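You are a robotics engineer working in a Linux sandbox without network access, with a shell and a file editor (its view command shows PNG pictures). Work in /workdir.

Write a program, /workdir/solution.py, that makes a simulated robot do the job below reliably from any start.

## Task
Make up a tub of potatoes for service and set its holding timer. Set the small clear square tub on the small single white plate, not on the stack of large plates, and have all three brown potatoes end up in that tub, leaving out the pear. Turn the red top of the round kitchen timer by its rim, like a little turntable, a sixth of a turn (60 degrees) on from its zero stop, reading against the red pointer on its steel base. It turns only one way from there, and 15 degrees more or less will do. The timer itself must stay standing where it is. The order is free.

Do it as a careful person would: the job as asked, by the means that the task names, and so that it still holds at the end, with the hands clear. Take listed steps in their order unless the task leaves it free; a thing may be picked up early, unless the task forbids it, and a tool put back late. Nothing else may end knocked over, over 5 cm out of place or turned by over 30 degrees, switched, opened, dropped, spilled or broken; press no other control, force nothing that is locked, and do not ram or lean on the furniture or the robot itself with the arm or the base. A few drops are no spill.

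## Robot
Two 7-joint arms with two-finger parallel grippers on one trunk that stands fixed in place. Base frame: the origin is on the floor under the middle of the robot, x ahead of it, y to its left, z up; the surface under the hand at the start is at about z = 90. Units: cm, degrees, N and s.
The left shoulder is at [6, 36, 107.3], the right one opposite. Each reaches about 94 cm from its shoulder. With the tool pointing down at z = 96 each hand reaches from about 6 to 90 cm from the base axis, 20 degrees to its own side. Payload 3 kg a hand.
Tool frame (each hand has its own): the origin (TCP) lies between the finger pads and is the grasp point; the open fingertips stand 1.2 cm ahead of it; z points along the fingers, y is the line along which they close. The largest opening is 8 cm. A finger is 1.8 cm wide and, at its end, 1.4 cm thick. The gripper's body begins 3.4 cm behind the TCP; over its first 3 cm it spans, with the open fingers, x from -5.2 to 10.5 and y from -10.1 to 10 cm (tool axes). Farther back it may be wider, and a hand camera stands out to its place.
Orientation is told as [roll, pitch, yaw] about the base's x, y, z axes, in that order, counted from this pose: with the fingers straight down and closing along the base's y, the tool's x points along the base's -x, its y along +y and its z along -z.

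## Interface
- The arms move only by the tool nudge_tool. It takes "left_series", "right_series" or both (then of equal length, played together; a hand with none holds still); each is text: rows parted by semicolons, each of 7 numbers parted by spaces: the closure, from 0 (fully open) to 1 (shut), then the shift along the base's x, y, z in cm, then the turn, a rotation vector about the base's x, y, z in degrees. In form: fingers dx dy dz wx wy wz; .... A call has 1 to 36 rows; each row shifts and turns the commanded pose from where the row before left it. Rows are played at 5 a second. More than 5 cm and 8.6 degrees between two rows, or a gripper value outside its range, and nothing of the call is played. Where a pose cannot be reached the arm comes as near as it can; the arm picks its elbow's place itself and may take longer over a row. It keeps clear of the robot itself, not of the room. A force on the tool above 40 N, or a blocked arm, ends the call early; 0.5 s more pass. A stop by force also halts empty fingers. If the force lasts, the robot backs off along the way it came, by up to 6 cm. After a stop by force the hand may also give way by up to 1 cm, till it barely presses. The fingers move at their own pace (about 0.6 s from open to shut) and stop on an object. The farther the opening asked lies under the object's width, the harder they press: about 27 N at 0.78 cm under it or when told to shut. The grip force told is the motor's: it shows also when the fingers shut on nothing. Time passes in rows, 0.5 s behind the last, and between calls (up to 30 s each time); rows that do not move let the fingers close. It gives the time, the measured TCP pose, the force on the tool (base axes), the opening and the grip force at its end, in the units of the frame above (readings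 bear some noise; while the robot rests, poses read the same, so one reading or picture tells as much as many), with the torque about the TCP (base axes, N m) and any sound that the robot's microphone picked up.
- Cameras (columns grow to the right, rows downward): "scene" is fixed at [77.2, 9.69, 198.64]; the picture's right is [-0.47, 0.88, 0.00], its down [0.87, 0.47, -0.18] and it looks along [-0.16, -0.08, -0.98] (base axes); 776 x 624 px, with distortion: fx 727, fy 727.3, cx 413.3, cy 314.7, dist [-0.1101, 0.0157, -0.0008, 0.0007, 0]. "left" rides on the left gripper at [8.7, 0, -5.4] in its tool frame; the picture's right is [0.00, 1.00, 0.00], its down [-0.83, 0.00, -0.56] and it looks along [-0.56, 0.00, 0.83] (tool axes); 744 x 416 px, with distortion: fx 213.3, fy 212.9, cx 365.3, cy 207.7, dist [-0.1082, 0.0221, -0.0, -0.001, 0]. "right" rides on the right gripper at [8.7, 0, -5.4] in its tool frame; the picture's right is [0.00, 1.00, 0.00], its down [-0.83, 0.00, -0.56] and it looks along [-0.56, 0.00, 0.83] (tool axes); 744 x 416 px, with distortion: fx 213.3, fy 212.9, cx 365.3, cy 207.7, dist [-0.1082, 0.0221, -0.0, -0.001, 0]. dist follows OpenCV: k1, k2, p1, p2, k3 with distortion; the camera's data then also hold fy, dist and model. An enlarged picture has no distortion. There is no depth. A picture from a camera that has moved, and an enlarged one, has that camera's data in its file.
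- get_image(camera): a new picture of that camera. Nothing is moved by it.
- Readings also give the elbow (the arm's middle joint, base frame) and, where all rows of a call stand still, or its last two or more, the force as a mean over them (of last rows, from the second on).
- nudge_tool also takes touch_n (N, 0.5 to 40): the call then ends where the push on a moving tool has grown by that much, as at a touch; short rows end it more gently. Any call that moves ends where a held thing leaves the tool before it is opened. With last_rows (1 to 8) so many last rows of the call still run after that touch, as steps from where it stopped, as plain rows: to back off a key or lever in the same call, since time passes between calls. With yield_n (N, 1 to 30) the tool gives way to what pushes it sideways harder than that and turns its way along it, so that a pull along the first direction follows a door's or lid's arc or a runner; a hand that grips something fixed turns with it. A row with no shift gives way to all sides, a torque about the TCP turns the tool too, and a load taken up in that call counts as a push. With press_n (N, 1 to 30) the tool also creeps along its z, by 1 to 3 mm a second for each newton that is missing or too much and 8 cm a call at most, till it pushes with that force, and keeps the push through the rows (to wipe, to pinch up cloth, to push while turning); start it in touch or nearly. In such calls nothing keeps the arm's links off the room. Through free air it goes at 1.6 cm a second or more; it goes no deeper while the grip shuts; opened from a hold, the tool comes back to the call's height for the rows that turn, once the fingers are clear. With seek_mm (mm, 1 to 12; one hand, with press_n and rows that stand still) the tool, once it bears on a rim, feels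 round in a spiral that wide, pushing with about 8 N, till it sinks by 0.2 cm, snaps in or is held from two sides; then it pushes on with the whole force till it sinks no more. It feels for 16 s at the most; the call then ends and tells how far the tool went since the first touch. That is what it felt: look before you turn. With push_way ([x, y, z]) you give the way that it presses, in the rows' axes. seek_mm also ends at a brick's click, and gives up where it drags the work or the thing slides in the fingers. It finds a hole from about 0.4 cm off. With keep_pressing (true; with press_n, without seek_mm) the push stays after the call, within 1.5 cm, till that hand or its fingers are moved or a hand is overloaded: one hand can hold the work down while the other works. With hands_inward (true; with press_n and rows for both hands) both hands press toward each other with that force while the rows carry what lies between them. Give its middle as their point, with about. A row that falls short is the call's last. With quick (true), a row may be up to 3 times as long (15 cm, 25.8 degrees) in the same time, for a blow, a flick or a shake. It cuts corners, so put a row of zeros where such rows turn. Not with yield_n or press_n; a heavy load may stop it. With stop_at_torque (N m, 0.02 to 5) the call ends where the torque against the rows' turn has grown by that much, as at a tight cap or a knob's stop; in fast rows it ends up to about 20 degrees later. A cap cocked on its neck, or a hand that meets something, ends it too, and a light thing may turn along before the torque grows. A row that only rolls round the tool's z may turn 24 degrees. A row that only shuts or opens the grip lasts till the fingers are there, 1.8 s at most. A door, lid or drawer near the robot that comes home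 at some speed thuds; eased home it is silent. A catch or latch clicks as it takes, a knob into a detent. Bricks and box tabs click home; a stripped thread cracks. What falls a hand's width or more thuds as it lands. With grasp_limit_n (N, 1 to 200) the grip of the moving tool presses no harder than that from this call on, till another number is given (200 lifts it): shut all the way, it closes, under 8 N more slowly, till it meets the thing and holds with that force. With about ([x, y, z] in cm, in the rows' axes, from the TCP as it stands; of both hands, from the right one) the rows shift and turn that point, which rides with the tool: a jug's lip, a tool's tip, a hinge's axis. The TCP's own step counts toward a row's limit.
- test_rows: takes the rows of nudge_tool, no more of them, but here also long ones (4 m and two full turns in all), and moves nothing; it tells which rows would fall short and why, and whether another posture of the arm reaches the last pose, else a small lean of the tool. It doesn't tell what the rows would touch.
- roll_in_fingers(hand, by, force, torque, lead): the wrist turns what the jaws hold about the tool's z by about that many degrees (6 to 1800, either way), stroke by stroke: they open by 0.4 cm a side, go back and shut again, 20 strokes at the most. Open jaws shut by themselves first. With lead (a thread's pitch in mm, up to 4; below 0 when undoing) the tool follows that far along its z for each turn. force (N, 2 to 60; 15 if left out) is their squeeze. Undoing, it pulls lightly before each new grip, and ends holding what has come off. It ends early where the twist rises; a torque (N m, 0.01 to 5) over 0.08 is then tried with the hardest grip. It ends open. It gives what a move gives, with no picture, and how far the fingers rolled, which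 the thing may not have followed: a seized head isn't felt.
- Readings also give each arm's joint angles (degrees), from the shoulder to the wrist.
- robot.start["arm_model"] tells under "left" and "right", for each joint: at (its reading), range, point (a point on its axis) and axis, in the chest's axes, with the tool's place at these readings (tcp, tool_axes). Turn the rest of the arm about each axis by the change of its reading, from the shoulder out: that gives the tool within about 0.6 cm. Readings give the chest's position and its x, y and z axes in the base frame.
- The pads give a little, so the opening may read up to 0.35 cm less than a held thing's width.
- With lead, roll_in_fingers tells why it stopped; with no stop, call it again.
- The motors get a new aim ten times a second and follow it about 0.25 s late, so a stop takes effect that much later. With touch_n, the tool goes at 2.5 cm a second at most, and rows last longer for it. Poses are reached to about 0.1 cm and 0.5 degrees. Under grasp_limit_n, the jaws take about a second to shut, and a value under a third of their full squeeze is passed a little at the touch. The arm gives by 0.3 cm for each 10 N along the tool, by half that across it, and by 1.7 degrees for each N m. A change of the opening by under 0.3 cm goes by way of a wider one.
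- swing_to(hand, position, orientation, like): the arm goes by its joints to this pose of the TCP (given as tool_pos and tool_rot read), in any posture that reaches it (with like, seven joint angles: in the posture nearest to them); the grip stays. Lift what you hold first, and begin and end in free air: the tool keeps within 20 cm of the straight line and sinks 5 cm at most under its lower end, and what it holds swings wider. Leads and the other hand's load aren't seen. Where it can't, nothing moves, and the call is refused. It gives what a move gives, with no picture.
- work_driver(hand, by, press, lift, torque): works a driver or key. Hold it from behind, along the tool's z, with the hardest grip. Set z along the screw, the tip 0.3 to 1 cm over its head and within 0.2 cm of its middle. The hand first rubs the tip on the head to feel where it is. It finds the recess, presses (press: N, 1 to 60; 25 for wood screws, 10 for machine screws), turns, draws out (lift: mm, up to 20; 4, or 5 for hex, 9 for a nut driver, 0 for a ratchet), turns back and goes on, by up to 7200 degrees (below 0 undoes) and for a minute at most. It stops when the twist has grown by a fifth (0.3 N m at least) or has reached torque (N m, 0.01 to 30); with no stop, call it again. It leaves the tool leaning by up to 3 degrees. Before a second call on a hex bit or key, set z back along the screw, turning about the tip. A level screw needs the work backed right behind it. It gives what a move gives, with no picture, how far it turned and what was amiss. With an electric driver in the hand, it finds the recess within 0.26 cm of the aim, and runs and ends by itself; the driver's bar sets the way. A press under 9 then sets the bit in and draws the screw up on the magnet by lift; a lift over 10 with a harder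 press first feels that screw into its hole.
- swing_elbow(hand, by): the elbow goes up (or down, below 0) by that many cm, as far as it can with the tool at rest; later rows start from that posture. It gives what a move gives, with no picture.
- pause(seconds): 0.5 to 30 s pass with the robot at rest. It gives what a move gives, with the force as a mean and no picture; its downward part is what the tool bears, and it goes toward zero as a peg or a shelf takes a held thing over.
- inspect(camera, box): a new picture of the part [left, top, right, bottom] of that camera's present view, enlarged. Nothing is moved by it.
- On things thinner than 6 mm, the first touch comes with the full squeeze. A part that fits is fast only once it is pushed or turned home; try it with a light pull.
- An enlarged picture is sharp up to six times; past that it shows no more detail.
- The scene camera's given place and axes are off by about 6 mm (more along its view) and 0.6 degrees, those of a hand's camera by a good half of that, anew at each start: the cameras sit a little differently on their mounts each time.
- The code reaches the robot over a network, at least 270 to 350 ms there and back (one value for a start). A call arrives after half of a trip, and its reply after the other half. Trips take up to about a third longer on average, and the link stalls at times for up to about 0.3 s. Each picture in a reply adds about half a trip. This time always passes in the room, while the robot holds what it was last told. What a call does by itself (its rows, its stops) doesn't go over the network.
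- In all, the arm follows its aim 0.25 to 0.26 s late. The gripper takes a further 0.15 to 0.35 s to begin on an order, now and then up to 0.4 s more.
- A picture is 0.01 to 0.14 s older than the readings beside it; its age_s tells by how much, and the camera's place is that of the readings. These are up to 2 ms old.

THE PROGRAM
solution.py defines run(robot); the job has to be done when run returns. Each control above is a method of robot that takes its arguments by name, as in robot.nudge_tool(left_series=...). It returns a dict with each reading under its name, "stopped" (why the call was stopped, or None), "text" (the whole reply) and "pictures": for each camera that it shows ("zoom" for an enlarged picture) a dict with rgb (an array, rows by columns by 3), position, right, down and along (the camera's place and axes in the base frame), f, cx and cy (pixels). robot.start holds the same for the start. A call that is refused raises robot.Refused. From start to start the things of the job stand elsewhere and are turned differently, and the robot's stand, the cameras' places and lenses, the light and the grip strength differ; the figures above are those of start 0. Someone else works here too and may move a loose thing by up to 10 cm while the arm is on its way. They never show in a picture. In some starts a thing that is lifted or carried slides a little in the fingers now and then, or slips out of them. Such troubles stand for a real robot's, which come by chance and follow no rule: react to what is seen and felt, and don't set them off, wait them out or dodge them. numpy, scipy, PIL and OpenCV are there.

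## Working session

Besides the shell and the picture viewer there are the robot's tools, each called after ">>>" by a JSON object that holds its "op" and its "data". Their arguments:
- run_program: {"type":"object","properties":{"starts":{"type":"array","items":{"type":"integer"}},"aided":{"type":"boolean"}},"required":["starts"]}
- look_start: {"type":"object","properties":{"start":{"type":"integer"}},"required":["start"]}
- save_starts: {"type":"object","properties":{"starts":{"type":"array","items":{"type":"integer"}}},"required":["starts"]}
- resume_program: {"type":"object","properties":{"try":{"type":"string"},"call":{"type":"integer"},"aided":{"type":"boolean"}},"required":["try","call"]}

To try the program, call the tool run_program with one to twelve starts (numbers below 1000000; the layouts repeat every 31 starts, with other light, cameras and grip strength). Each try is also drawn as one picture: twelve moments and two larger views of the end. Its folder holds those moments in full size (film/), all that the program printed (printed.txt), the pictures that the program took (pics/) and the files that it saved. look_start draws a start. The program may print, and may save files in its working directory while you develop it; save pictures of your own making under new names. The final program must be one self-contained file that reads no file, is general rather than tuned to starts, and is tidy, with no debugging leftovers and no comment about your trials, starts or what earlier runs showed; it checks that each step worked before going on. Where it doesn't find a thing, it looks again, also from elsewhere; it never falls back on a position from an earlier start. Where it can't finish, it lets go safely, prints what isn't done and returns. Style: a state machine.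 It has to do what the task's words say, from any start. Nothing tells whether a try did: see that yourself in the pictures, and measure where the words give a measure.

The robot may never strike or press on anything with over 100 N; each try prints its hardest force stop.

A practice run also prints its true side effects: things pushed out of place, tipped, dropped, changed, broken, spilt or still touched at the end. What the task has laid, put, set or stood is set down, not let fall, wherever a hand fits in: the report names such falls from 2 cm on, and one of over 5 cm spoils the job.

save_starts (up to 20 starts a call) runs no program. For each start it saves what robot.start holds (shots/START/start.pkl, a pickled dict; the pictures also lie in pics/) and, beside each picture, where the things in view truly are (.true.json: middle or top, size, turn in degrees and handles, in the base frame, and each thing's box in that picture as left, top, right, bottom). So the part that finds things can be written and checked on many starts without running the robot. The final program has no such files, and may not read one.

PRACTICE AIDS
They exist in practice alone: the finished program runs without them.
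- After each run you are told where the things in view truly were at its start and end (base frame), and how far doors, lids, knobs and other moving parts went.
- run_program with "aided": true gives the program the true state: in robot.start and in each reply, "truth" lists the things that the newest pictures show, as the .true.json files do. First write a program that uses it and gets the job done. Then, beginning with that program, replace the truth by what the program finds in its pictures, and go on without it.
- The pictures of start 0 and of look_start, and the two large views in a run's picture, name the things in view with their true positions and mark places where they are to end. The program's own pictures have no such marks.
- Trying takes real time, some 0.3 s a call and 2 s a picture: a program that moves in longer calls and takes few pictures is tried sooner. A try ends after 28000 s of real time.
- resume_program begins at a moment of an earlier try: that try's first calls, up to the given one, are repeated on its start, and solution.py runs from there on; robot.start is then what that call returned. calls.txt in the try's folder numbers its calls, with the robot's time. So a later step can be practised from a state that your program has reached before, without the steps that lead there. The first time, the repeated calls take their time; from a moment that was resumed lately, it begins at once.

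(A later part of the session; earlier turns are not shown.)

```bash
cd /workdir; cat src/f_job.py; cat dev/dbg.py
```

```text
# ----------------------------------------------------------- state machine

PARK = (54.0, 40.0, COUNTER_Z + 28)
LOOKOUTS = (  # x, y, z of the left hand and of the right hand
    ((57, 22, COUNTER_Z + 30), (57, -20, COUNTER_Z + 30)),
    ((66, 8, COUNTER_Z + 27), (64, -34, COUNTER_Z + 27)),
    ((54, 38, COUNTER_Z + 27), (64, -2, COUNTER_Z + 27)),
)
TRIES = {"tub": 8, "check": 30, "potatoes": 20, "timer": 5, "turn": 5, "recover": 40}
MOVED = 2.5  # a thing seen farther than this from its known place has been moved


def followed(known, found):
    """What is known of a thing, unless a new sight of it shows that it has been moved."""
    return found if found and (not known or distance(found.xy, known.xy) > MOVED) else known


class Job:
    """Each state is a method that returns the next state, or None at the end."""

    def __init__(self, robot):
        self.robot = robot
        self.readings = dict(robot.start)
        self.arms = {hand: Arm(robot, hand, self.readings) for hand in SIDE}
        self.plate = self.tub = self.timer = None
        self.potatoes, self.pears = [], []  # outside the tub
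        self.footprints, self.counter = [], None
        self.tub_checked = None  # the tub as last seen from straight above, if untouched since
        self.heap, self.loaded = np.empty((0, 2)), 0
        self.pointer, self.wound, self.read_at = None, 0.0, None
        self.blocked, self.tries = [], Counter()
        self.arm = self.grasp = self.goal = self.potato = None

    def run(self):
        state = self.begin
        while state:
            try:
                state = state()
            except (Setback, self.robot.Refused) as setback:
                print(f"Setback: {setback}")
                state = self.recover if self.may_try("recover") else None
        for arm in self.arms.values():
            if arm.closure:
                arm.open_to(FULL_OPENING)
        undone = self.undone()
        print("Not done: " + "; ".join(undone.values()) if undone else "All done.")

    def may_try(self, step):
        self.tries[step] += 1
        return self.tries[step] <= TRIES[step]

    # What is known

    def things(self, but=None):
        known = [self.plate, self.tub, self.timer, *self.potatoes, *self.pears]
        return [thing for thing in known if thing and thing is not but]

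    def on_counter(self, xy, margin):
        """Whether a spot lies well among the places where things have stood."""
        ring = xy + margin * heading(np.arange(0, 360, 90)).T
        return (self.counter.find_simplex(ring) >= 0).all()

    def tub_off_centre(self):
        return distance(self.tub.xy, self.plate.xy) if self.tub and self.plate else np.inf

    def timer_now(self):
        elapsed = 0.0 if self.read_at is None else self.readings["time"] - self.read_at
        return max(0.0, self.wound - TIMER_RATE * elapsed)

    def undone(self):
        missing = {}
        if self.tub_off_centre() > (3.0 if self.loaded else 1.2 + 0.3 * self.tries["tub"]):
            missing["tub"] = "the tub is not on the small plate"
        if self.potatoes or self.loaded < POTATOES:
            missing["potatoes"] = "not all potatoes are in the tub"
        if self.read_at is None or abs(self.timer_now() - TIMER_GOAL) > TIMER_SLACK:
            missing["timer"] = "the timer is not set"
        return missing

    def note_rounded(self, views, within=np.inf):
        """Bring the potatoes, the timer and the pear up to date, that far round the cameras."""
        def merged(kind, known):
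            found = [(thing.quality - distance(view.position, at_height(thing.xy, COUNTER_Z)) / 200, thing)
                     for view in views for thing in find_rounded(view, kind, self.tub)
                     if thing.quality > 0.45 and distance(view.position[:2], thing.xy) < within]
            kept = []
            for _, thing in sorted(found, key=lambda entry: -entry[0]):
                if all(distance(thing.xy, other.xy) > 4.5 for other in kept):
                    better = [old for old in known
                              if distance(old.xy, thing.xy) < MOVED and old.quality > thing.quality + 0.2]
                    kept.append(better[0] if better else thing)
            unseen = [old for old in known if not any(
                distance(view.position[:2], old.xy) < within - 2 and view.shows(old.xy, 3, old.top - 2)
                for view in views)]
            return kept + [old for old in unseen if all(distance(old.xy, new.xy) > 4.5 for new in kept)]

        self.potatoes = merged("potato", self.potatoes)
        self.pears = merged("pear", self.pears) or self.pears
        self.timer = next(iter(merged("timer", [self.timer] if self.timer else [])), None)

    def note_plate_and_tub(self, views):
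        """Follow each in the view that is nearest to it, or search all views for it."""
        def sight(known, find):
            if known:
                view = min(views, key=lambda view: distance(view.position[:2], known.xy))
                return followed(known, find(view, known.xy))
            found = [(thing.quality - distance(view.position[:2], thing.xy) / 150, thing)
                     for view in views for thing in [find(view, None)] if thing]
            return max(found, key=lambda entry: entry[0])[1] if found else None

        self.plate = sight(self.plate, find_plate)
        self.tub = sight(self.tub, lambda view, near: find_tub(view, self.plate, near))

    def take_arm(self, hand):
        """Make that arm the working one, with the other out of its way."""
        self.arm = self.arms[hand]
        for other in self.arms.values():
            if other is not self.arm:
                other.travel(pose_at((PARK[0], PARK[1] * SIDE[other.hand]), PARK[2], 0))
        return self.arm

    def nearest_hand(self, thing):
        return "left" if thing.xy[1] > 0 else "right"

    # Looking and deciding

    def begin(self):
        for arm in self.arms.values():
            if not (arm.calibrate(self.robot.start["pictures"].get(arm.hand)) or arm.calibrate()):
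                print(f"The {arm.hand} camera is used as given.")
        return self.survey

    def survey(self):
        """Look over the counter with both hands, from further places while something is missing."""
        views = []
        for stations in LOOKOUTS:
            goals = {hand: pose_at(spot, spot[2], 0) for hand, spot in zip(SIDE, stations)}
            for arm in sorted(self.arms.values(),
                              key=lambda arm: SIDE[arm.hand] * (arm.aim[1] - goals[arm.hand][1])):
                arm.travel(goals[arm.hand])
                arm.untwist()
            views += [arm.look() for arm in self.arms.values()]
            self.note_plate_and_tub(views[-2:])
            if stations is LOOKOUTS[-1]:
                views.append(View(self.robot.get_image(camera="scene")["pictures"]["scene"]))
            self.potatoes = []
            self.note_rounded(views)
            if self.plate and self.tub and self.timer and len(self.potatoes) + self.loaded >= POTATOES:
                break
        self.footprints += [thing.xy + 0.7 * turned(outline(SOLIDS[thing.kind][0][0], 2.0)[0], thing.yaw)
                            for thing in self.things()]
        self.counter = Delaunay(np.vstack(self.footprints)) if self.footprints else None
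        return self.decide

    def decide(self):
        undone = self.undone()
        for step, due, state in (
                ("tub", "tub" in undone and self.tub and self.plate, self.grasp_tub),
                ("check", self.tub and self.tub is not self.tub_checked, self.check_tub),
                ("potatoes", self.tub and self.potatoes, self.grasp_potato),
                ("timer", "timer" in undone and self.timer, self.read_scale)):
            if due and self.may_try(step):
                return state
        return None

    def recover(self):
        """Put back what is held, let go and come up."""
        for arm in self.arms.values():
            if arm.holding:
                arm.settle()
            if arm.holding in ("tub", "potato"):
                self.put_back(arm)
            if arm.closure == 1.0:
                arm.open_to(TUB_OPENING if arm.aim[2] > TUB_GRIP_Z - 1 else FULL_OPENING)
            arm.rise()
            if arm.closure:
                arm.open_to(FULL_OPENING)
        return self.survey

    def put_back(self, arm):
        """Set a held thing down where it was taken, or after another setback where it is."""
        grasp, self.grasp = self.grasp, None
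        if grasp is not None:
            arm.move(with_z(grasp, max(arm.aim[2], grasp[2] + 1)), stride=1.5)
        if arm.holding == "tub":
            self.set_tub_down(TUB_GRIP_Z if grasp is None else grasp[2])
        else:
            arm.feel(with_z(arm.aim, COUNTER_Z + POTATO[2]), force=2.5)
            arm.open_to(FULL_OPENING)

    def descend(self, grasp):
        """Lower the open hand to a grasp; a touch on the way rules that grasp out."""
        if self.arm.feel(backed(grasp, 5.5), grasp) > 0.5:
            self.blocked.append((self.arm.hand, grasp))
            self.arm.move(backed(self.arm.aim, 4), stride=1.5)
            raise Setback("the hand met something on its way down")

    # The tub

    def view_tub(self):
        """Look into the tub from straight above and count what it holds."""
        for _ in range(3):
            expected = self.tub.xy
            self.arm.travel(overhead(self.arm.hand, self.tub))
            view = self.arm.look()
            if self.plate and view.shows(self.plate.xy, PLATE_RADIUS, self.plate.top):
                self.plate = followed(self.plate, find_plate(view, self.plate.xy))
            self.tub = self.tub_checked = find_tub(view, self.plate, expected)
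            if not self.tub:
                raise Setback("the tub is no longer where it was")
            if distance(self.tub.xy, expected) < MOVED:
                break
        heap = find_heap(view, self.tub)
        if len(heap) < 15:
            self.loaded = 0
        elif len(heap) > len(self.heap) + 8:
            self.loaded += 1
        self.heap = heap

    def check_tub(self):
        if self.arm is None or not reaches(self.arm.hand, pose_at(self.tub.xy + (4, 0), TRAVEL_Z, 0)):
            self.arm = self.arms[self.nearest_hand(self.tub)]
        self.take_arm(self.arm.hand)
        self.view_tub()
        return self.survey

    def grasp_tub(self):
        def plan():
            best = plan_tub_grasp(self.tub, self.plate.xy, self.things(but=self.tub), self.blocked)
            if not best:
                raise Setback("no hand can take the tub")
            return best[1:]

        self.take_arm(plan()[0])
        self.view_tub()
        if "tub" not in self.undone():
            return self.survey
        hand, self.grasp, self.goal = plan()
        if hand != self.arm.hand:
            return self.survey
        self.arm.open_to(TUB_OPENING)
        self.arm.travel(backed(self.grasp, 9))
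        self.tub_checked = None
        self.descend(self.grasp)
        if not 0.15 < self.arm.shut() < 2.0:
            raise Setback("the fingers missed the tub's wall")
        self.arm.holding = "tub"
        return self.place_tub

    def place_tub(self):
        arm, tub, grasp = self.arm, self.tub, self.grasp
        arm.carry(*plan_carry(arm.hand, grasp, self.goal, tub, self.things(but=tub), self.on_counter),
                  stride=1.5)
        plate = followed(self.plate, find_plate(arm.look(), self.plate.xy))
        goal = self.goal + np.r_[plate.xy - self.plate.xy, 0, 0, 0, 0]
        self.plate = plate
        arm.carry(with_z(goal, arm.aim[2]), stride=1.5)
        self.set_tub_down(goal[2])
        self.tub = Thing("tub", plate.xy, tub.yaw + goal[5] - grasp[5], COUNTER_Z + TUB_SEAT + TUB_HEIGHT)
        arm.rise()
        arm.open_to(FULL_OPENING)
        return self.check_tub

    def set_tub_down(self, level):
        """Lower the tub until it stands, which it should with the hand at that level, and let go.

        A tub that has slid hangs by its flange on a finger. The loosened fingers then go on down
        along the wall, so that they do not drag it when they open.
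        """
        arm = self.arm
        arm.feel(with_z(arm.aim, level - 1.5), force=3.0)
        if arm.aim[2] > level + 0.6:
            arm.open_to(arm.opening + 1.0)
            arm.feel(with_z(arm.aim, level), force=5.0)
        arm.open_to(TUB_OPENING)
        arm.move(backed(arm.aim, 5), stride=1.5)

    # The potatoes

    def plan_potato(self, potato, present=None):
        """Cost, hand, pose and whether that hand can put it straight into the tub."""
        others = self.things(but=potato)
        plan = plan_potato_grasp([self.nearest_hand(self.tub)], potato, others, self.blocked, True, present)
        if plan and plan[0] < (4 if present is None else 7):
            return (*plan, True)
        plan = plan_potato_grasp(SIDE, potato, others, self.blocked, False, present)
        return plan and (plan[0] + 10, *plan[1:], False)

    def grasp_potato(self):
        plans = [(plan[0] + distance(potato.xy, self.tub.xy) / 8, potato, plan)
                 for potato in self.potatoes for plan in [self.plan_potato(potato)] if plan]
        if not plans:
            raise Setback("no hand can take a potato")
        _, potato, (_, hand, grasp, direct) = min(plans, key=lambda entry: entry[0])
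        for looks_left in (3, 2, 1, 0):
            arm = self.take_arm(hand)
            change = np.abs(backed(grasp, 9) - arm.aim)
            if looks_left < 3 and change[:2].max() < 3.5 and change[5] < 25:
                break
            arm.travel(backed(grasp, 9))
            if not looks_left:
                break
            expected = potato.xy
            self.note_rounded([arm.look()], within=26)
            potato = min(self.potatoes, key=lambda thing: distance(thing.xy, expected), default=None)
            plan = potato and distance(potato.xy, expected) < 13 and self.plan_potato(potato, grasp[5])
            if not plan:
                raise Setback("the potato is no longer where it was")
            _, hand, grasp, direct = plan
        self.descend(grasp)
        if not 4.5 < arm.shut() < 7.6:
            raise Setback("the fingers missed the potato")
        arm.holding, self.potato, self.grasp = "potato", potato, grasp
        return self.load_potato if direct else self.relay_potato

    def relay_potato(self):
        """Lay the potato down where the hand that reaches the tub can take it."""
        arm, potato, grasp = self.arm, self.potato, self.grasp
        others = self.things(but=potato)
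        plan = plan_relay(arm.hand, grasp, potato, self.nearest_hand(self.tub), others, self.on_counter)
        if not plan:
            raise Setback("there is no room to pass the potato on")
        place = plan[1]
        arm.carry(*plan_carry(arm.hand, grasp, place, potato, others, self.on_counter), stride=2.0)
        arm.feel(with_z(place, place[2] - 0.3), force=2.5)
        arm.open_to(FULL_OPENING)
        arm.move(backed(arm.aim, 6), stride=2.0)
        return self.survey

    def load_potato(self):
        arm, tub = self.arm, self.tub
        drops = plan_drops(tub, self.heap, self.grasp[5])
        above = pose_at(tub.xy, tub.top + 6.5, drops[0][1])
        self.tub_checked = None
        arm.carry(drawn_in(arm.hand, with_z(self.grasp, above[2])), above, stride=2.5)
        seen = find_tub(arm.look(), self.plate, tub.xy)
        if not seen:
            arm.move(pose_at(tub.xy + (3, 0), tub.top + 14, 0), stride=2.5)
            seen = find_tub(arm.look(), self.plate, tub.xy)
            arm.move(above, stride=2.5)
        if not seen or distance(seen.xy, tub.xy) > MOVED:
            self.tub = seen
            raise Setback("the tub is no longer where it was")
        touches = []
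        for xy, yaw in drops[:3]:
            touches.append((self.lower_into_tub(xy, yaw), xy, yaw))
            if touches[-1][0] < tub.top + 0.2:
                break
        else:
            depth, xy, yaw = min(touches, key=lambda touch: touch[0])
            if depth > tub.top + 2.5:
                raise Setback("the potato does not go into the tub")
            self.lower_into_tub(xy, yaw)
        arm.open_to(arm.opening + 0.7)
        arm.rise()
        arm.open_to(FULL_OPENING)
        return self.check_tub

    def lower_into_tub(self, xy, yaw):
        """Let the held potato down until something touches; gives the height reached."""
        arm, top = self.arm, self.tub.top
        entry = pose_at((xy + self.tub.xy) / 2, top + 5, yaw)
        arm.carry(with_z(arm.aim, max(arm.aim[2], entry[2])), entry, stride=3.0)
        arm.feel(pose_at(xy, top, yaw), pose_at(xy, top - BODY_BACK + 0.25, yaw), force=2.5)
        return arm.aim[2]

    # The timer

    def view_timer(self, pose):
        """Look at the timer from that pose and make sure of its place."""
        self.arm.travel(pose)
        view, expected = self.arm.look(), self.timer.xy
        self.note_rounded([view], within=26)
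        if not self.timer or distance(self.timer.xy, expected) > 1.5:
            self.pointer = None
            raise Setback("the timer is no longer where it was")
        return view

    def read_scale(self):
        """Look round the timer for the pointer and read the scale against it."""
        arm = self.take_arm(self.nearest_hand(self.timer))
        outward = bearing(self.timer.xy - shoulder(arm.hand)[:2])
        yaws = outward + SIDE[arm.hand] * np.linspace(LAST_JOINT[1] - 5, LAST_JOINT[0] + 5, 21)
        poses = [pose_at(self.timer.xy - 3 * heading(yaw), COUNTER_Z + 13.5, yaw) for yaw in yaws]
        poses = [pose for pose in poses[::4] + poses[2::4] + poses[1::2] if reaches(arm.hand, pose)]
        for _ in range(min(len(poses), 11)):
            if self.pointer is not None:
                poses.sort(key=lambda pose: abs(wrap(pose[5] + 180 - self.pointer)))
            view = self.view_timer(poses.pop(0))
            ring = self.timer.xy + outline((TIMER_RADIUS + 0.7,) * 3, 1.0)[0]
            close = arm.look_closely(view, np.vstack([at_height(ring, COUNTER_Z + z) for z in (0, 7)]))
            pointer, reading = read_timer(close, self.timer.xy, self.timer_now())
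            self.pointer = self.pointer if pointer is None else pointer
            if reading is not None:
                self.wound, self.read_at = reading, self.readings["time"]
                print(f"The timer reads {reading:.1f} degrees.")
                is_set = abs(reading - TIMER_GOAL - TIMER_LEAD) < TIMER_SLACK - TIMER_LEAD
                return self.survey if is_set or not self.may_try("turn") else self.turn_timer
        raise Setback("the timer's scale could not be read")

    def turn_timer(self):
        """Turn the top by its rim, pressing lightly so that the base stays as it stands."""
        arm, turn = self.arm, self.timer_now() - TIMER_GOAL - TIMER_LEAD - TIMER_GIVE
        others = self.things(but=self.timer)
        options = [(abs(yaw - arm.aim[5] + turn / 2) / 100 + yaw_cost(yaw),
                    pose_at(self.timer.xy, COUNTER_Z + 5.3, yaw)) for yaw in range(-200, 200, 10)]

        def extra(grasp):
            poses = [grasp + (0, 0, 0, 0, 0, share * turn) for share in np.linspace(0, 1, 6)]
            if was_blocked(arm.hand, grasp, self.blocked) or not reaches(arm.hand, *poses):
                return np.inf
            return crowding(min(hand_clearance(pose, others) for pose in poses))

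        plan = cheapest(options, extra)
        if not plan:
            raise Setback("there is no room to turn the timer")
        grasp = plan[1]
        self.view_timer(backed(grasp, 8))
        grasp[:2] = self.timer.xy
        self.descend(grasp)
        if abs(arm.shut(force=20) - 2 * TIMER_RADIUS) > 0.6:
            raise Setback("the fingers missed the timer's top")
        arm.holding = "timer"
        self.wound, self.read_at = self.timer_now() - turn, None
        arm.move(grasp + (0, 0, 0, 0, 0, turn), stride=1.6, dwell=6, press_n=6)
        arm.open_to(FULL_OPENING)
        arm.move(backed(arm.aim, 8), stride=2.0)
        return self.read_scale


def run(robot):
    Job(robot).run()


# ---- development logging
import pickle as _pk, time as _tm, builtins as _bi
_log=open('log.txt','w')
def print(*a):
    _bi.print(*a,file=_log,flush=True)
    if str(a[0]).startswith(('Setback','Not done','All done')): _bi.print(str(a[0])[:110])
class _Spy:
    def __init__(s, r): s._r=r; s.start=r.start; s.Refused=r.Refused; s.n=0; s.truth=None
    def __getattr__(s, name):
        f=getattr(s._r,name)
        def g(**kw):
            rep=f(**kw); s.n+=1
            if name in('nudge_tool','swing_to'):
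                h=kw.get('hand') or ('left' if 'left_series' in kw else 'right')
                j=rep[h+'_joint angles']
                print(f"   [{s.n}] t{rep['time']} {h[0]} {rep[h+'_tool_pos']} {rep[h+'_tool_rot']} F{rep[h+'_force']} T{rep[h+'_wrist_torque']} w{rep[h+'_gripper_width']} q{j[0]:.0f},{j[1]:.0f},{j[2]:.0f}", 'SWING' if name=='swing_to' else {k:v for k,v in kw.items() if 'series' not in k} or '', (rep['stopped'] or '')[:250], rep.get('sound',''))
                extra=[l for l in rep['text'].split('\n') if not l.startswith(('time','left_','right_','chest','left joints','right joints','stopped in'))]
                if extra: print('      TEXT',extra)
            if name in('get_image','inspect'):
                s.truth=rep.get('truth')
                _pk.dump({k:v for k,v in rep.items()},open(f'img{s.n:03d}.pkl','wb'))
                if name=='get_image': print(f"   [{s.n}] image {kw['camera']}", ' '.join(f"{t['name'].split()[-1]}{t['centre']}y{t.get('yaw',t.get('now'))}t{t.get('tilt','')}".replace(' ','') for t in (s.truth or []) if t['name'] in('clear tub','side plate','potato','dial','kitchen timer','pear')))
            return rep
        return g
def run(robot):
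    job=Job(_Spy(robot))
    for name in [n for n in dir(Job) if n in 'begin survey decide recover search grasp_tub place_tub check_tub grasp_potato relay_potato load_potato push_potato read_scale turn_timer finish'.split()]:
        def wrapm(f,name=name):
            def g():
                t=_tm.process_time(); print('STATE',name,'| loaded',job.loaded,'heap',len(job.heap),'|',' '.join(f"{k.kind}({k.xy[0]:.1f},{k.xy[1]:.1f},{k.yaw:.0f},q{k.quality:.2f})" for k in job.things() if name!='survey' or k.kind in('tub','plate')))
                try: return f()
                finally:
                    print('   cpu %.1f'%(_tm.process_time()-t))
                    if name=='begin': _pk.dump({h:a.mount_error for h,a in job.arms.items()},open('mount.pkl','wb'))
            return g
        setattr(job,name,wrapm(getattr(job,name)))
    job.run()
```

```bash
cd /workdir; cat solution.py | tail -120; cat dev/ev.sh dev/lg.sh dev/ed.py; ls runs | tail -30
```

```text
import pickle
import numpy as np, cv2
from scipy.spatial.transform import Rotation as Rot
R0=np.diag([-1.,1.,-1.])
def rotm(rpy): return Rot.from_euler('xyz',rpy,degrees=True).as_matrix()@R0
def project(pic,P):
    d=np.atleast_2d(P)-pic['position']
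    z=d@pic['along']; x=d@pic['right']/z; y=d@pic['down']/z
    k=pic.get('dist')
    if k is not None:
        r2=x*x+y*y; g=1+k[0]*r2+k[1]*r2*r2+k[4]*r2**3
        x,y=x*g+2*k[2]*x*y+k[3]*(r2+2*x*x), y*g+k[2]*(r2+2*y*y)+2*k[3]*x*y
    return np.c_[pic['f']*x+pic['cx'],pic.get('fy',pic['f'])*y+pic['cy']]
class Bot:
    def __init__(s,robot):
        s.r=robot; s.st=dict(robot.start); s.g={'left':0.,'right':0.}; s.n=0
        s.truth={}
        s.upd(robot.start)
    def upd(s,rep):
        s.st.update(rep); s.last=rep
        return rep
    def pos(s,h): return np.array(s.st[h+'_tool_pos'])
    def R(s,h): return rotm(s.st[h+'_tool_rot'])
    def rows(s,h,p,rpy,step=3.,astep=7.):
        d=np.array(p)-s.pos(h); w=Rot.from_matrix(rotm(rpy)@s.R(h).T).as_rotvec(degrees=True)
        n=int(max(1,np.ceil(np.linalg.norm(d)/step),np.ceil(np.linalg.norm(w)/astep)))
        return [[s.g[h],*(d/n),*(w/n)]]*n
    def play(s,h,rows,**kw):
        for i in range(0,len(rows),36):
            rep=s.upd(s.r.nudge_tool(**{h+'_series':';'.join(' '.join('%.4f'%v for v in r) for r in rows[i:i+36])},**kw))
            if rep['stopped']: print('STOP',rep['stopped']); break
        return rep
    def move(s,h,p,rpy,step=3.,astep=7.,**kw):
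        rep=s.play(h,s.rows(h,p,rpy,step,astep),**kw)
        s.show(h); return rep
    def show(s,h): print('t',s.st['time'],h,s.st[h+'_tool_pos'],s.st[h+'_tool_rot'],'F',s.st[h+'_force'],'T',s.st[h+'_wrist_torque'],'w',s.st[h+'_gripper_width'],s.st[h+'_gripper_force'],'q',s.st[h+'_joint angles'])
    def grip(s,h,g,**kw):
        s.g[h]=g; rep=s.play(h,[[g,0,0,0,0,0,0]]*3,**kw); s.show(h); return rep
    def img(s,c,name=None):
        rep=s.upd(s.r.get_image(camera=c)); pic=rep['pictures'][c]
        if name: pickle.dump(pic,open(name+'.pkl','wb'))
        return pic
    def zoom(s,c,pic,P,half,name=None):
        u=project(pic,P)[0]
        H,W=pic['rgb'].shape[:2]
        box=[int(max(0,u[0]-half)),int(max(0,u[1]-half)),int(min(W,u[0]+half)),int(min(H,u[1]+half))]
        rep=s.upd(s.r.inspect(camera=c,box=box)); z=rep['pictures']['zoom']
        if name: pickle.dump(z,open(name+'.pkl','wb'))
        return z
    def find(s,name): return [t for t in s.r.start['truth'] if t['name']==name]
def ortho(pic,c,half,z,res=.05):
    a=np.arange(-half,half,res)
    X,Y=np.meshgrid(c[0]+a,c[1]+a,indexing='ij')
    u=project(pic,np.c_[X.ravel(),Y.ravel(),np.full(X.size,z)]).astype(np.float32).reshape(*X.shape,2)
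    return cv2.remap(pic['rgb'],u[...,0],u[...,1],cv2.INTER_LINEAR)

def run(robot):
    b=Bot(robot); h='left'
    def tr():
        b.img('left')
        ps=[t for t in b.last['truth'] if t['name']=='potato']
        p=min(ps,key=lambda t:np.linalg.norm(np.array(t['centre'][:2])-b.pos(h)[:2]))
        print('    ',p['centre'],p['yaw'],p['tilt']); return p
    b.move('right',[54,-40,118],[0,0,0])
    b.move(h,[77,16,108],[0,0,0])
    for w,dyaw,pitch,shift in ((3.5,0,0,(0,-8)),(3.5,0,0,(-7,-5)),(4.5,90,0,(0,-8)),(4.5,90,20,(7,0)),(3.5,0,25,(-7,0)),(4,45,-20,(0,7))):
        p=tr(); c=np.array(p['centre']); yaw=(p['yaw']+dyaw+90)%180-90
        print('CASE',w,dyaw,pitch,shift,'yaw',yaw)
        b.grip(h,1-w/8)
        rpy=[0,pitch,yaw]; z=rotm(rpy)[:,2]; top=c+[0,0,2.3]
        b.move(h,top-z*5,rpy)
        b.move(h,top-z*0,rpy,step=0.5,touch_n=3)
        b.move(h,b.pos(h)+[*shift,0],rpy,step=0.6,press_n=4)
        b.move(h,b.pos(h)+[0,0,8],rpy)
    tr()
# events of runs (prefixes): setbacks, sounds, slides (opening changes while shut)
python3 - "$@" <<'P'
import sys,re,os,glob
for d in sorted(sum((glob.glob(f'/workdir/runs/{a}*') for a in sys.argv[1:]),[])):
    f=d+'/log.txt'; f=f if os.path.exists(f) else d+'/printed.txt'
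    ev=[]; n=0; w0=None; st=''; rd=[]; heaps=[]
    for l in open(f):
        m=re.match(r'\s+\[(\d+)\] t\S+ ([lr]) .* w([\d.]+)',l)
        if l.startswith('STATE'):
            st=l.split()[1]
            h=re.search(r'loaded (\d) heap (\d+)',l).groups()
            if not heaps or heaps[-1]!=h: heaps.append(h)
        if m:
            n=int(m.group(1)); w=float(m.group(3))
            if 'grasp_limit' in l: w0=w
            elif w0 is not None:
                if w>w0+(0.45 if w0>3 else 0.75): w0=None
                elif abs(w-w0)>0.2: ev.append(f'[{n}] {st} slide {w0}->{w}'); w0=w
            if 'SWING' in l: ev.append(f'[{n}] swing')
        if re.match(r'Setback|Not done|All done|Traceback|The \w+ camera',l) or 'TEXT' in l: ev.append(f'[{n}] {st} '+l.strip()[:170])
        if l.startswith('The timer reads'): rd.append(l.split()[3])
    print('==',os.path.basename(d),'timer',*rd,'heaps',*[':'.join(h) for h in heaps[1:]]); print('\n'.join('   '+e for e in ev))
P
# compact log of a run: dev/lg.sh run from to (call numbers)
python3 - "$@" <<'P'
import sys,re,os
d=sys.argv[1]; a=int(sys.argv[2]) if len(sys.argv)>2 else 0; b=int(sys.argv[3]) if len(sys.argv)>3 else 10**9
n=0; last=None
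f=f'/workdir/runs/{d}/log.txt'
for l in open(f if os.path.exists(f) else f'/workdir/runs/{d}/printed.txt'):
    m=re.match(r'\s+\[(\d+)\]',l)
    if m: n=int(m.group(1))
    if not a<=n<=b or 'cpu' in l or 'STATE decide' in l: continue
    l=l.strip().replace(', ',',')
    if ' image ' in l:
        items=l.split()[3:]
        new=[i for i in items if not last or i not in last]; last=items
        l=' '.join(l.split()[:3]+new)
    l=re.sub(r'stopped in row (\d+).*as much as was asked.*',r'TOUCH r\1',l)
    l=re.sub(r' T\[[^\]]*\]','',l) if '-T' not in sys.argv else l
    print(l[:250])
P
def sub(path, old, new, count=1):
    path='/workdir/src/'+path
    s=open(path).read()
    assert old in s, (path, old)
    open(path,'w').write(s.replace(old,new,count))
def between(path, start, end, new):
    path='/workdir/src/'+path
    s=open(path).read()
    i=s.index(start); j=s.index(end,i) if end else len(s)
    open(path,'w').write(s[:i]+new+s[j:])
003_start0
004_start0
005_start0
006_start0
007_start1
007_start2
007_start22
007_start3
007_start5
007_start6
008_start22
009_start1022
009_start2001
010_start3101
010_start3102
010_start3103
010_start3106
010_start3116
010_start3122
011_start3122
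012_start3105
012_start3115
012_start3116
012_start3118
012_start3122
012_start3125
012_start3126
012_start3127
012_start3128
012_start3130
```

>>> {"op": "resume_program", "data": {"try": "012_start3128", "call": 22, "aided": true}}

```text
start 3128: the program ran to its end; ended at 124 s after 39 calls; force stops 0; side effects: none; picture: runs/013_start3128/film.png
truly, at the start (base frame, cm): clear tub middle [76.0, -2.0, 95.0], turned 180.0 degrees; side plate middle [74.0, -21.0, 91.0], turned 180.0 degrees; potato middle [78.8, 15.7, 92.6], turned 151.0 degrees; potato middle [66.8, 30.0, 92.6], turned -13.0 degrees; potato middle [82.0, 32.0, 92.6], turned 180.0 degrees; dial middle [66.3, 12.1, 94.8], turned to 0.0 degrees (shut 0.0, open 355.0); kitchen timer middle [66.3, 12.1, 91.7], turned -20.0 degrees
truly, at the end (base frame, cm): clear tub middle [74.3, -21.9, 96.2], turned -171.0 degrees; side plate middle [74.0, -21.1, 91.0], turned 180.0 degrees; potato middle [74.3, 2.5, 92.6], turned 169.0 degrees; potato middle [66.8, 30.0, 92.6], turned -13.0 degrees; potato middle [82.0, 32.0, 92.6], turned 180.0 degrees; dial middle [66.3, 12.1, 94.8], turned to 0.0 degrees (shut 0.0, open 355.0); kitchen timer middle [66.3, 12.1, 91.7], turned -20.0 degrees; pear middle [70.0, 42.0, 94.9], turned 180.0 degrees; washing up bowl middle [104.0, -14.0, 97.5], turned -90.0 degrees; drying cloth middle [78.9, -48.1, 90.3]; dinner plate middle [106.0, 31.0, 93.1], turned 155.0 degrees; dinner plate middle [106.0, 30.9, 92.5], turned -178.0 degrees; dinner plate middle [106.0, 31.0, 91.9], turned -159.0 degrees; dinner plate middle [106.0, 31.0, 91.2], turned 157.0 degrees
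truly, parts that move: dial turns from 0 (shut) to 355 (open) degrees: 0 at the start, 0 to 0 on the way, 0 at the end; left clean ware counter sliding door slides from 0 (shut) to 590 (open) mm: 0 at the start, 0 to 0 on the way, 0 at the end
6, -0.03, 0.01] w 4.45 0.1 q [18.5, 40.3, 5.4, 71.1, 17.6, 68.6, 86.3]
STOP stopped in row 10 (left hand): the force on the tool changed by as much as was asked; the commanded pose now lies on the row's line, as far along as the tool got
t 100.2 left [72.48, 1.56, 96.56] [0.2, 19.7, 69.9] F [0.1, -0.2, 0.3] T [0.0, 0.06, -0.01] w 4.47 0.0 q [19.3, 42.4, 5.5, 72.9, 17.7, 65.0, 85.6]
t 103.5 left [78.93, 1.34, 95.51] [-0.3, 20.2, 69.7] F [0.0, -0.3, 3.1] T [0.0, 0.09, -0.01] w 4.47 0.1 q [19.0, 68.7, 5.6, 27.9, 15.1, 83.2, 89.0]
t 104.5 left [78.82, 1.42, 96.35] [-0.3, 20.1, 69.7] F [0.4, -0.2, -0.6] T [-0.03, -0.05, -0.01] w 4.44 0.1 q [19.1, 70.0, 5.7, 24.4, 14.8, 85.4, 89.6]
     [74.3, 0.4, 92.6] 166.0 8
CASE 3.5 0 25 (-7, 0) yaw -14.0
t 107.1 left [78.84, 1.41, 96.4] [-0.2, 20.2, 70.2] F [-0.8, 0.2, -1.3] T [0.02, 0.02, -0.02] w 3.46 0.1 q [19.1, 70.6, 5.6, 23.1, 14.9, 85.8, 90.2]
t 108.2 left [78.48, 1.47, 96.45] [-0.2, 20.1, 67.2] F [0.2, 0.0, 0.2] T [-0.02, 0.01, 0.03] w 3.46 0.1 q [19.1, 70.0, 5.8, 24.0, 14.7, 86.6, 87.3]
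t 109.2 left [78.28, 1.51, 96.39] [-0.2, 20.2, 65.6] F [-0.3, 0.6, -0.1] T [0.01, -0.01, 0.02] w 3.46 0.1 q [19.0, 69.7, 6.0, 24.5, 14.5, 86.9, 85.9]
t 110.2 left [78.08, 1.64, 96.42] [-0.3, 20.1, 63.8] F [-0.3, 0.1, 0.6] T [0.01, 0.01, 0.03] w 3.46 0.1 q [19.0, 70.0, 6.0, 23.8, 14.4, 87.9, 84.2]
t 111.3 left [77.87, 1.61, 96.42] [-0.2, 20.2, 62.9] F [0.4, -0.3, -0.5] T [0.02, 0.02, 0.03] w 3.46 0.1 q [18.9, 71.3, 7.1, 21.3, 13.4, 89.3, 83.9]
     [74.3, 0.4, 92.6] 166.0 8
CASE 4 45 -20 (0, 7) yaw 31.0
t 113.4 left [77.87, 1.61, 96.45] [-0.3, 20.2, 63.0] F [0.2, 0.4, 1.1] T [-0.02, -0.01, 0.01] w 3.97 0.2 q [18.9, 71.3, 7.1, 21.4, 13.4, 89.3, 83.9]
t 115.9 left [72.99, -0.22, 99.61] [0.0, -19.7, 31.2] F [0.9, 0.1, -0.2] T [0.02, 0.0, 0.01] w 3.97 0.1 q [35.7, 38.2, -5.3, 77.2, -17.0, 56.8, 71.3]
STOP stopped in row 9 (left hand): the force on the tool changed by as much as was asked; the commanded pose now lies on the row's line, as far along as the tool got
t 118.5 left [73.95, 0.09, 96.31] [0.2, -20.3, 31.1] F [0.2, -0.3, 0.4] T [-0.01, 0.02, 0.02] w 3.97 0.1 q [35.4, 41.5, -5.8, 76.7, -17.7, 53.8, 71.9]
t 121.7 left [73.89, 7.04, 96.2] [-0.2, -20.1, 31.0] F [-0.9, 0.7, 0.0] T [0.0, 0.02, 0.02] w 3.95 0.1 q [31.4, 34.5, -6.7, 89.0, -17.8, 46.8, 68.3]
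t 123.2 left [74.05, 7.2, 104.22] [0.1, -19.8, 30.9] F [0.0, 0.2, -0.8] T [-0.01, -0.03, 0.0] w 3.95 0.0 q [31.1, 30.2, -6.2, 84.0, -16.3, 56.1, 64.9]
     [74.3, 2.5, 92.6] 169.0 0
```

```bash
cd /workdir; cut -c1-170 runs/013_start3128/printed.txt
```

```text
t 53.0 right [53.96, -40.17, 118.07] [0.0, 0.0, 0.1] F [0.1, 0.2, -0.6] T [-0.02, -0.03, 0.02] w 8.01 0.1 q [-1.6, -14.5, -3.0, 118.3, -0.8, 76.2, -4.4]
t 55.6 left [76.9, 15.72, 107.9] [0.0, 0.0, 0.0] F [-0.4, 0.0, 0.5] T [0.01, -0.02, 0.03] w 8.0 0.0 q [10.1, 37.6, 9.2, 63.1, -5.7, 79.8, 18.4]
     [78.8, 15.7, 92.6] 151.0 0
CASE 3.5 0 0 (0, -8) yaw -29.0
t 58.4 left [76.92, 15.72, 107.85] [0.0, 0.0, 0.0] F [0.2, -0.3, -0.4] T [-0.01, 0.0, -0.03] w 3.45 0.0 q [10.1, 37.5, 9.2, 63.3, -5.7, 79.6, 18.4]
t 60.2 left [78.87, 15.78, 99.97] [0.1, 0.1, -29.3] F [-0.7, 0.3, -0.1] T [0.03, 0.0, -0.05] w 3.45 0.0 q [7.6, 44.3, 12.7, 64.0, -9.4, 72.8, -9.6]
STOP stopped in row 11 (left hand): the force on the tool changed by as much as was asked; the commanded pose now lies on the row's line, as far along as the tool got
t 63.4 left [78.9, 15.68, 95.71] [0.1, 0.1, -29.1] F [0.5, 0.8, 1.1] T [0.01, 0.0, 0.02] w 3.48 0.0 q [7.6, 46.0, 12.3, 67.2, -9.7, 67.8, -9.1]
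t 67.0 left [78.89, 7.77, 95.76] [0.0, -0.2, -29.0] F [0.0, 1.4, 3.7] T [0.08, -0.04, 0.0] w 3.49 0.1 q [14.6, 53.6, 12.3, 53.8, -10.3, 73.3, -4.0]
t 68.4 left [78.66, 7.55, 103.68] [-0.1, -0.1, -28.5] F [-0.6, 0.3, 0.0] T [0.01, -0.01, -0.02] w 3.43 0.1 q [16.1, 53.6, 12.2, 41.9, -9.7, 85.1, -4.2]
     [78.7, 8.0, 92.6] 150.0 0
CASE 3.5 0 0 (-7, -5) yaw -30.0
t 70.4 left [78.66, 7.55, 103.67] [-0.1, 0.0, -28.5] F [-0.3, 0.7, 0.2] T [0.03, -0.03, -0.01] w 3.43 0.0 q [16.2, 53.7, 12.2, 41.8, -9.7, 85.2, -4.2]
t 71.6 left [78.74, 8.14, 100.07] [-0.1, 0.0, -29.8] F [-0.4, 0.1, 0.9] T [0.02, 0.02, -0.01] w 3.43 0.1 q [14.7, 51.9, 12.3, 50.3, -9.8, 78.6, -5.5]
STOP stopped in row 11 (left hand): the force on the tool changed by as much as was asked; the commanded pose now lies on the row's line, as far along as the tool got
t 74.6 left [78.88, 7.91, 95.69] [0.0, 0.1, -30.3] F [0.8, 0.6, 1.1] T [0.01, 0.01, 0.01] w 3.47 0.4 q [14.6, 53.5, 12.0, 54.0, -10.0, 73.5, -5.6]
t 78.5 left [71.93, 3.07, 95.62] [0.1, 0.0, -30.3] F [2.0, 2.1, 4.3] T [0.07, 0.0, -0.04] w 3.51 1.5 q [17.0, 41.3, 13.4, 75.6, -9.9, 64.2, 1.2]
t 79.9 left [71.98, 2.8, 103.24] [0.1, 0.0, -29.8] F [-0.3, 0.3, -0.4] T [0.02, 0.02, 0.02] w 3.43 0.0 q [17.5, 38.5, 13.8, 69.0, -9.0, 73.5, 1.1]
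     [72.0, 3.0, 92.6] 157.0 0
CASE 4.5 90 0 (0, -8) yaw 67.0
t 82.3 left [71.97, 2.79, 103.25] [0.1, 0.0, -29.8] F [-1.2, -0.5, -1.8] T [-0.02, -0.02, 0.0] w 4.46 0.1 q [17.5, 38.6, 13.8, 68.9, -9.0, 73.5, 1.1]
t 85.9 left [72.02, 3.14, 100.05] [0.0, 0.2, 67.3] F [-0.6, 0.3, -0.1] T [-0.01, -0.01, -0.02] w 4.46 0.1 q [27.7, 38.6, -1.8, 72.5, 1.5, 68.9, 93.0]
STOP stopped in row 10 (left hand): the force on the tool changed by as much as was asked; the commanded pose now lies on the row's line, as far along as the tool got
t 88.8 left [71.92, 3.12, 96.15] [-0.1, -0.1, 66.8] F [-0.1, -0.7, 0.2] T [0.03, 0.0, -0.01] w 4.45 0.2 q [27.9, 40.1, -1.9, 75.7, 1.2, 64.1, 92.7]
t 92.6 left [71.94, -4.88, 95.23] [-0.3, 0.1, 66.6] F [-0.9, 2.5, 0.6] T [-0.13, -0.05, -0.14] w 4.45 0.0 q [32.4, 50.9, -1.1, 58.5, 1.0, 70.3, 98.0]
t 94.2 left [72.03, -4.87, 102.97] [0.2, 0.1, 67.2] F [-0.2, 0.8, 0.2] T [-0.01, 0.03, 0.01] w 4.45 0.1 q [32.3, 51.0, -1.2, 46.8, 1.1, 82.3, 98.5]
     [72.3, 1.0, 92.7] 160.0 24
CASE 4.5 90 20 (7, 0) yaw 70.0
t 96.1 left [72.03, -4.87, 102.95] [0.2, 0.1, 67.2] F [0.1, 0.2, 0.2] T [-0.03, -0.02, -0.01] w 4.45 0.0 q [32.3, 51.0, -1.2, 46.8, 1.1, 82.3, 98.5]
t 97.5 left [72.76, 2.39, 100.14] [0.0, 19.9, 70.2] F [0.0, -0.1, 0.9] T [0.06, -0.03, 0.01] w 4.45 0.1 q [18.5, 40.3, 5.4, 71.1, 17.6, 68.6, 86.3]
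STOP stopped in row 10 (left hand): the force on the tool changed by as much as was asked; the commanded pose now lies on the row's line, as far along as the tool got
t 100.2 left [72.48, 1.56, 96.56] [0.2, 19.7, 69.9] F [0.1, -0.2, 0.3] T [0.0, 0.06, -0.01] w 4.47 0.0 q [19.3, 42.4, 5.5, 72.9, 17.7, 65.0, 85.6]
t 103.5 left [78.93, 1.34, 95.51] [-0.3, 20.2, 69.7] F [0.0, -0.3, 3.1] T [0.0, 0.09, -0.01] w 4.47 0.1 q [19.0, 68.7, 5.6, 27.9, 15.1, 83.2, 89.0]
t 104.5 left [78.82, 1.42, 96.35] [-0.3, 20.1, 69.7] F [0.4, -0.2, -0.6] T [-0.03, -0.05, -0.01] w 4.44 0.1 q [19.1, 70.0, 5.7, 24.4, 14.8, 85.4, 89.6]
     [74.3, 0.4, 92.6] 166.0 8
CASE 3.5 0 25 (-7, 0) yaw -14.0
t 107.1 left [78.84, 1.41, 96.4] [-0.2, 20.2, 70.2] F [-0.8, 0.2, -1.3] T [0.02, 0.02, -0.02] w 3.46 0.1 q [19.1, 70.6, 5.6, 23.1, 14.9, 85.8, 90.2]
t 108.2 left [78.48, 1.47, 96.45] [-0.2, 20.1, 67.2] F [0.2, 0.0, 0.2] T [-0.02, 0.01, 0.03] w 3.46 0.1 q [19.1, 70.0, 5.8, 24.0, 14.7, 86.6, 87.3]
t 109.2 left [78.28, 1.51, 96.39] [-0.2, 20.2, 65.6] F [-0.3, 0.6, -0.1] T [0.01, -0.01, 0.02] w 3.46 0.1 q [19.0, 69.7, 6.0, 24.5, 14.5, 86.9, 85.9]
t 110.2 left [78.08, 1.64, 96.42] [-0.3, 20.1, 63.8] F [-0.3, 0.1, 0.6] T [0.01, 0.01, 0.03] w 3.46 0.1 q [19.0, 70.0, 6.0, 23.8, 14.4, 87.9, 84.2]
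t 111.3 left [77.87, 1.61, 96.42] [-0.2, 20.2, 62.9] F [0.4, -0.3, -0.5] T [0.02, 0.02, 0.03] w 3.46 0.1 q [18.9, 71.3, 7.1, 21.3, 13.4, 89.3, 83.9]
     [74.3, 0.4, 92.6] 166.0 8
CASE 4 45 -20 (0, 7) yaw 31.0
t 113.4 left [77.87, 1.61, 96.45] [-0.3, 20.2, 63.0] F [0.2, 0.4, 1.1] T [-0.02, -0.01, 0.01] w 3.97 0.2 q [18.9, 71.3, 7.1, 21.4, 13.4, 89.3, 83.9]
t 115.9 left [72.99, -0.22, 99.61] [0.0, -19.7, 31.2] F [0.9, 0.1, -0.2] T [0.02, 0.0, 0.01] w 3.97 0.1 q [35.7, 38.2, -5.3, 77.2, -17.0, 56.8, 71.3]
STOP stopped in row 9 (left hand): the force on the tool changed by as much as was asked; the commanded pose now lies on the row's line, as far along as the tool got
t 118.5 left [73.95, 0.09, 96.31] [0.2, -20.3, 31.1] F [0.2, -0.3, 0.4] T [-0.01, 0.02, 0.02] w 3.97 0.1 q [35.4, 41.5, -5.8, 76.7, -17.7, 53.8, 71.9]
t 121.7 left [73.89, 7.04, 96.2] [-0.2, -20.1, 31.0] F [-0.9, 0.7, 0.0] T [0.0, 0.02, 0.02] w 3.95 0.1 q [31.4, 34.5, -6.7, 89.0, -17.8, 46.8, 68.3]
t 123.2 left [74.05, 7.2, 104.22] [0.1, -19.8, 30.9] F [0.0, 0.2, -0.8] T [-0.01, -0.03, 0.0] w 3.95 0.0 q [31.1, 30.2, -6.2, 84.0, -16.3, 56.1, 64.9]
     [74.3, 2.5, 92.6] 169.0 0
```

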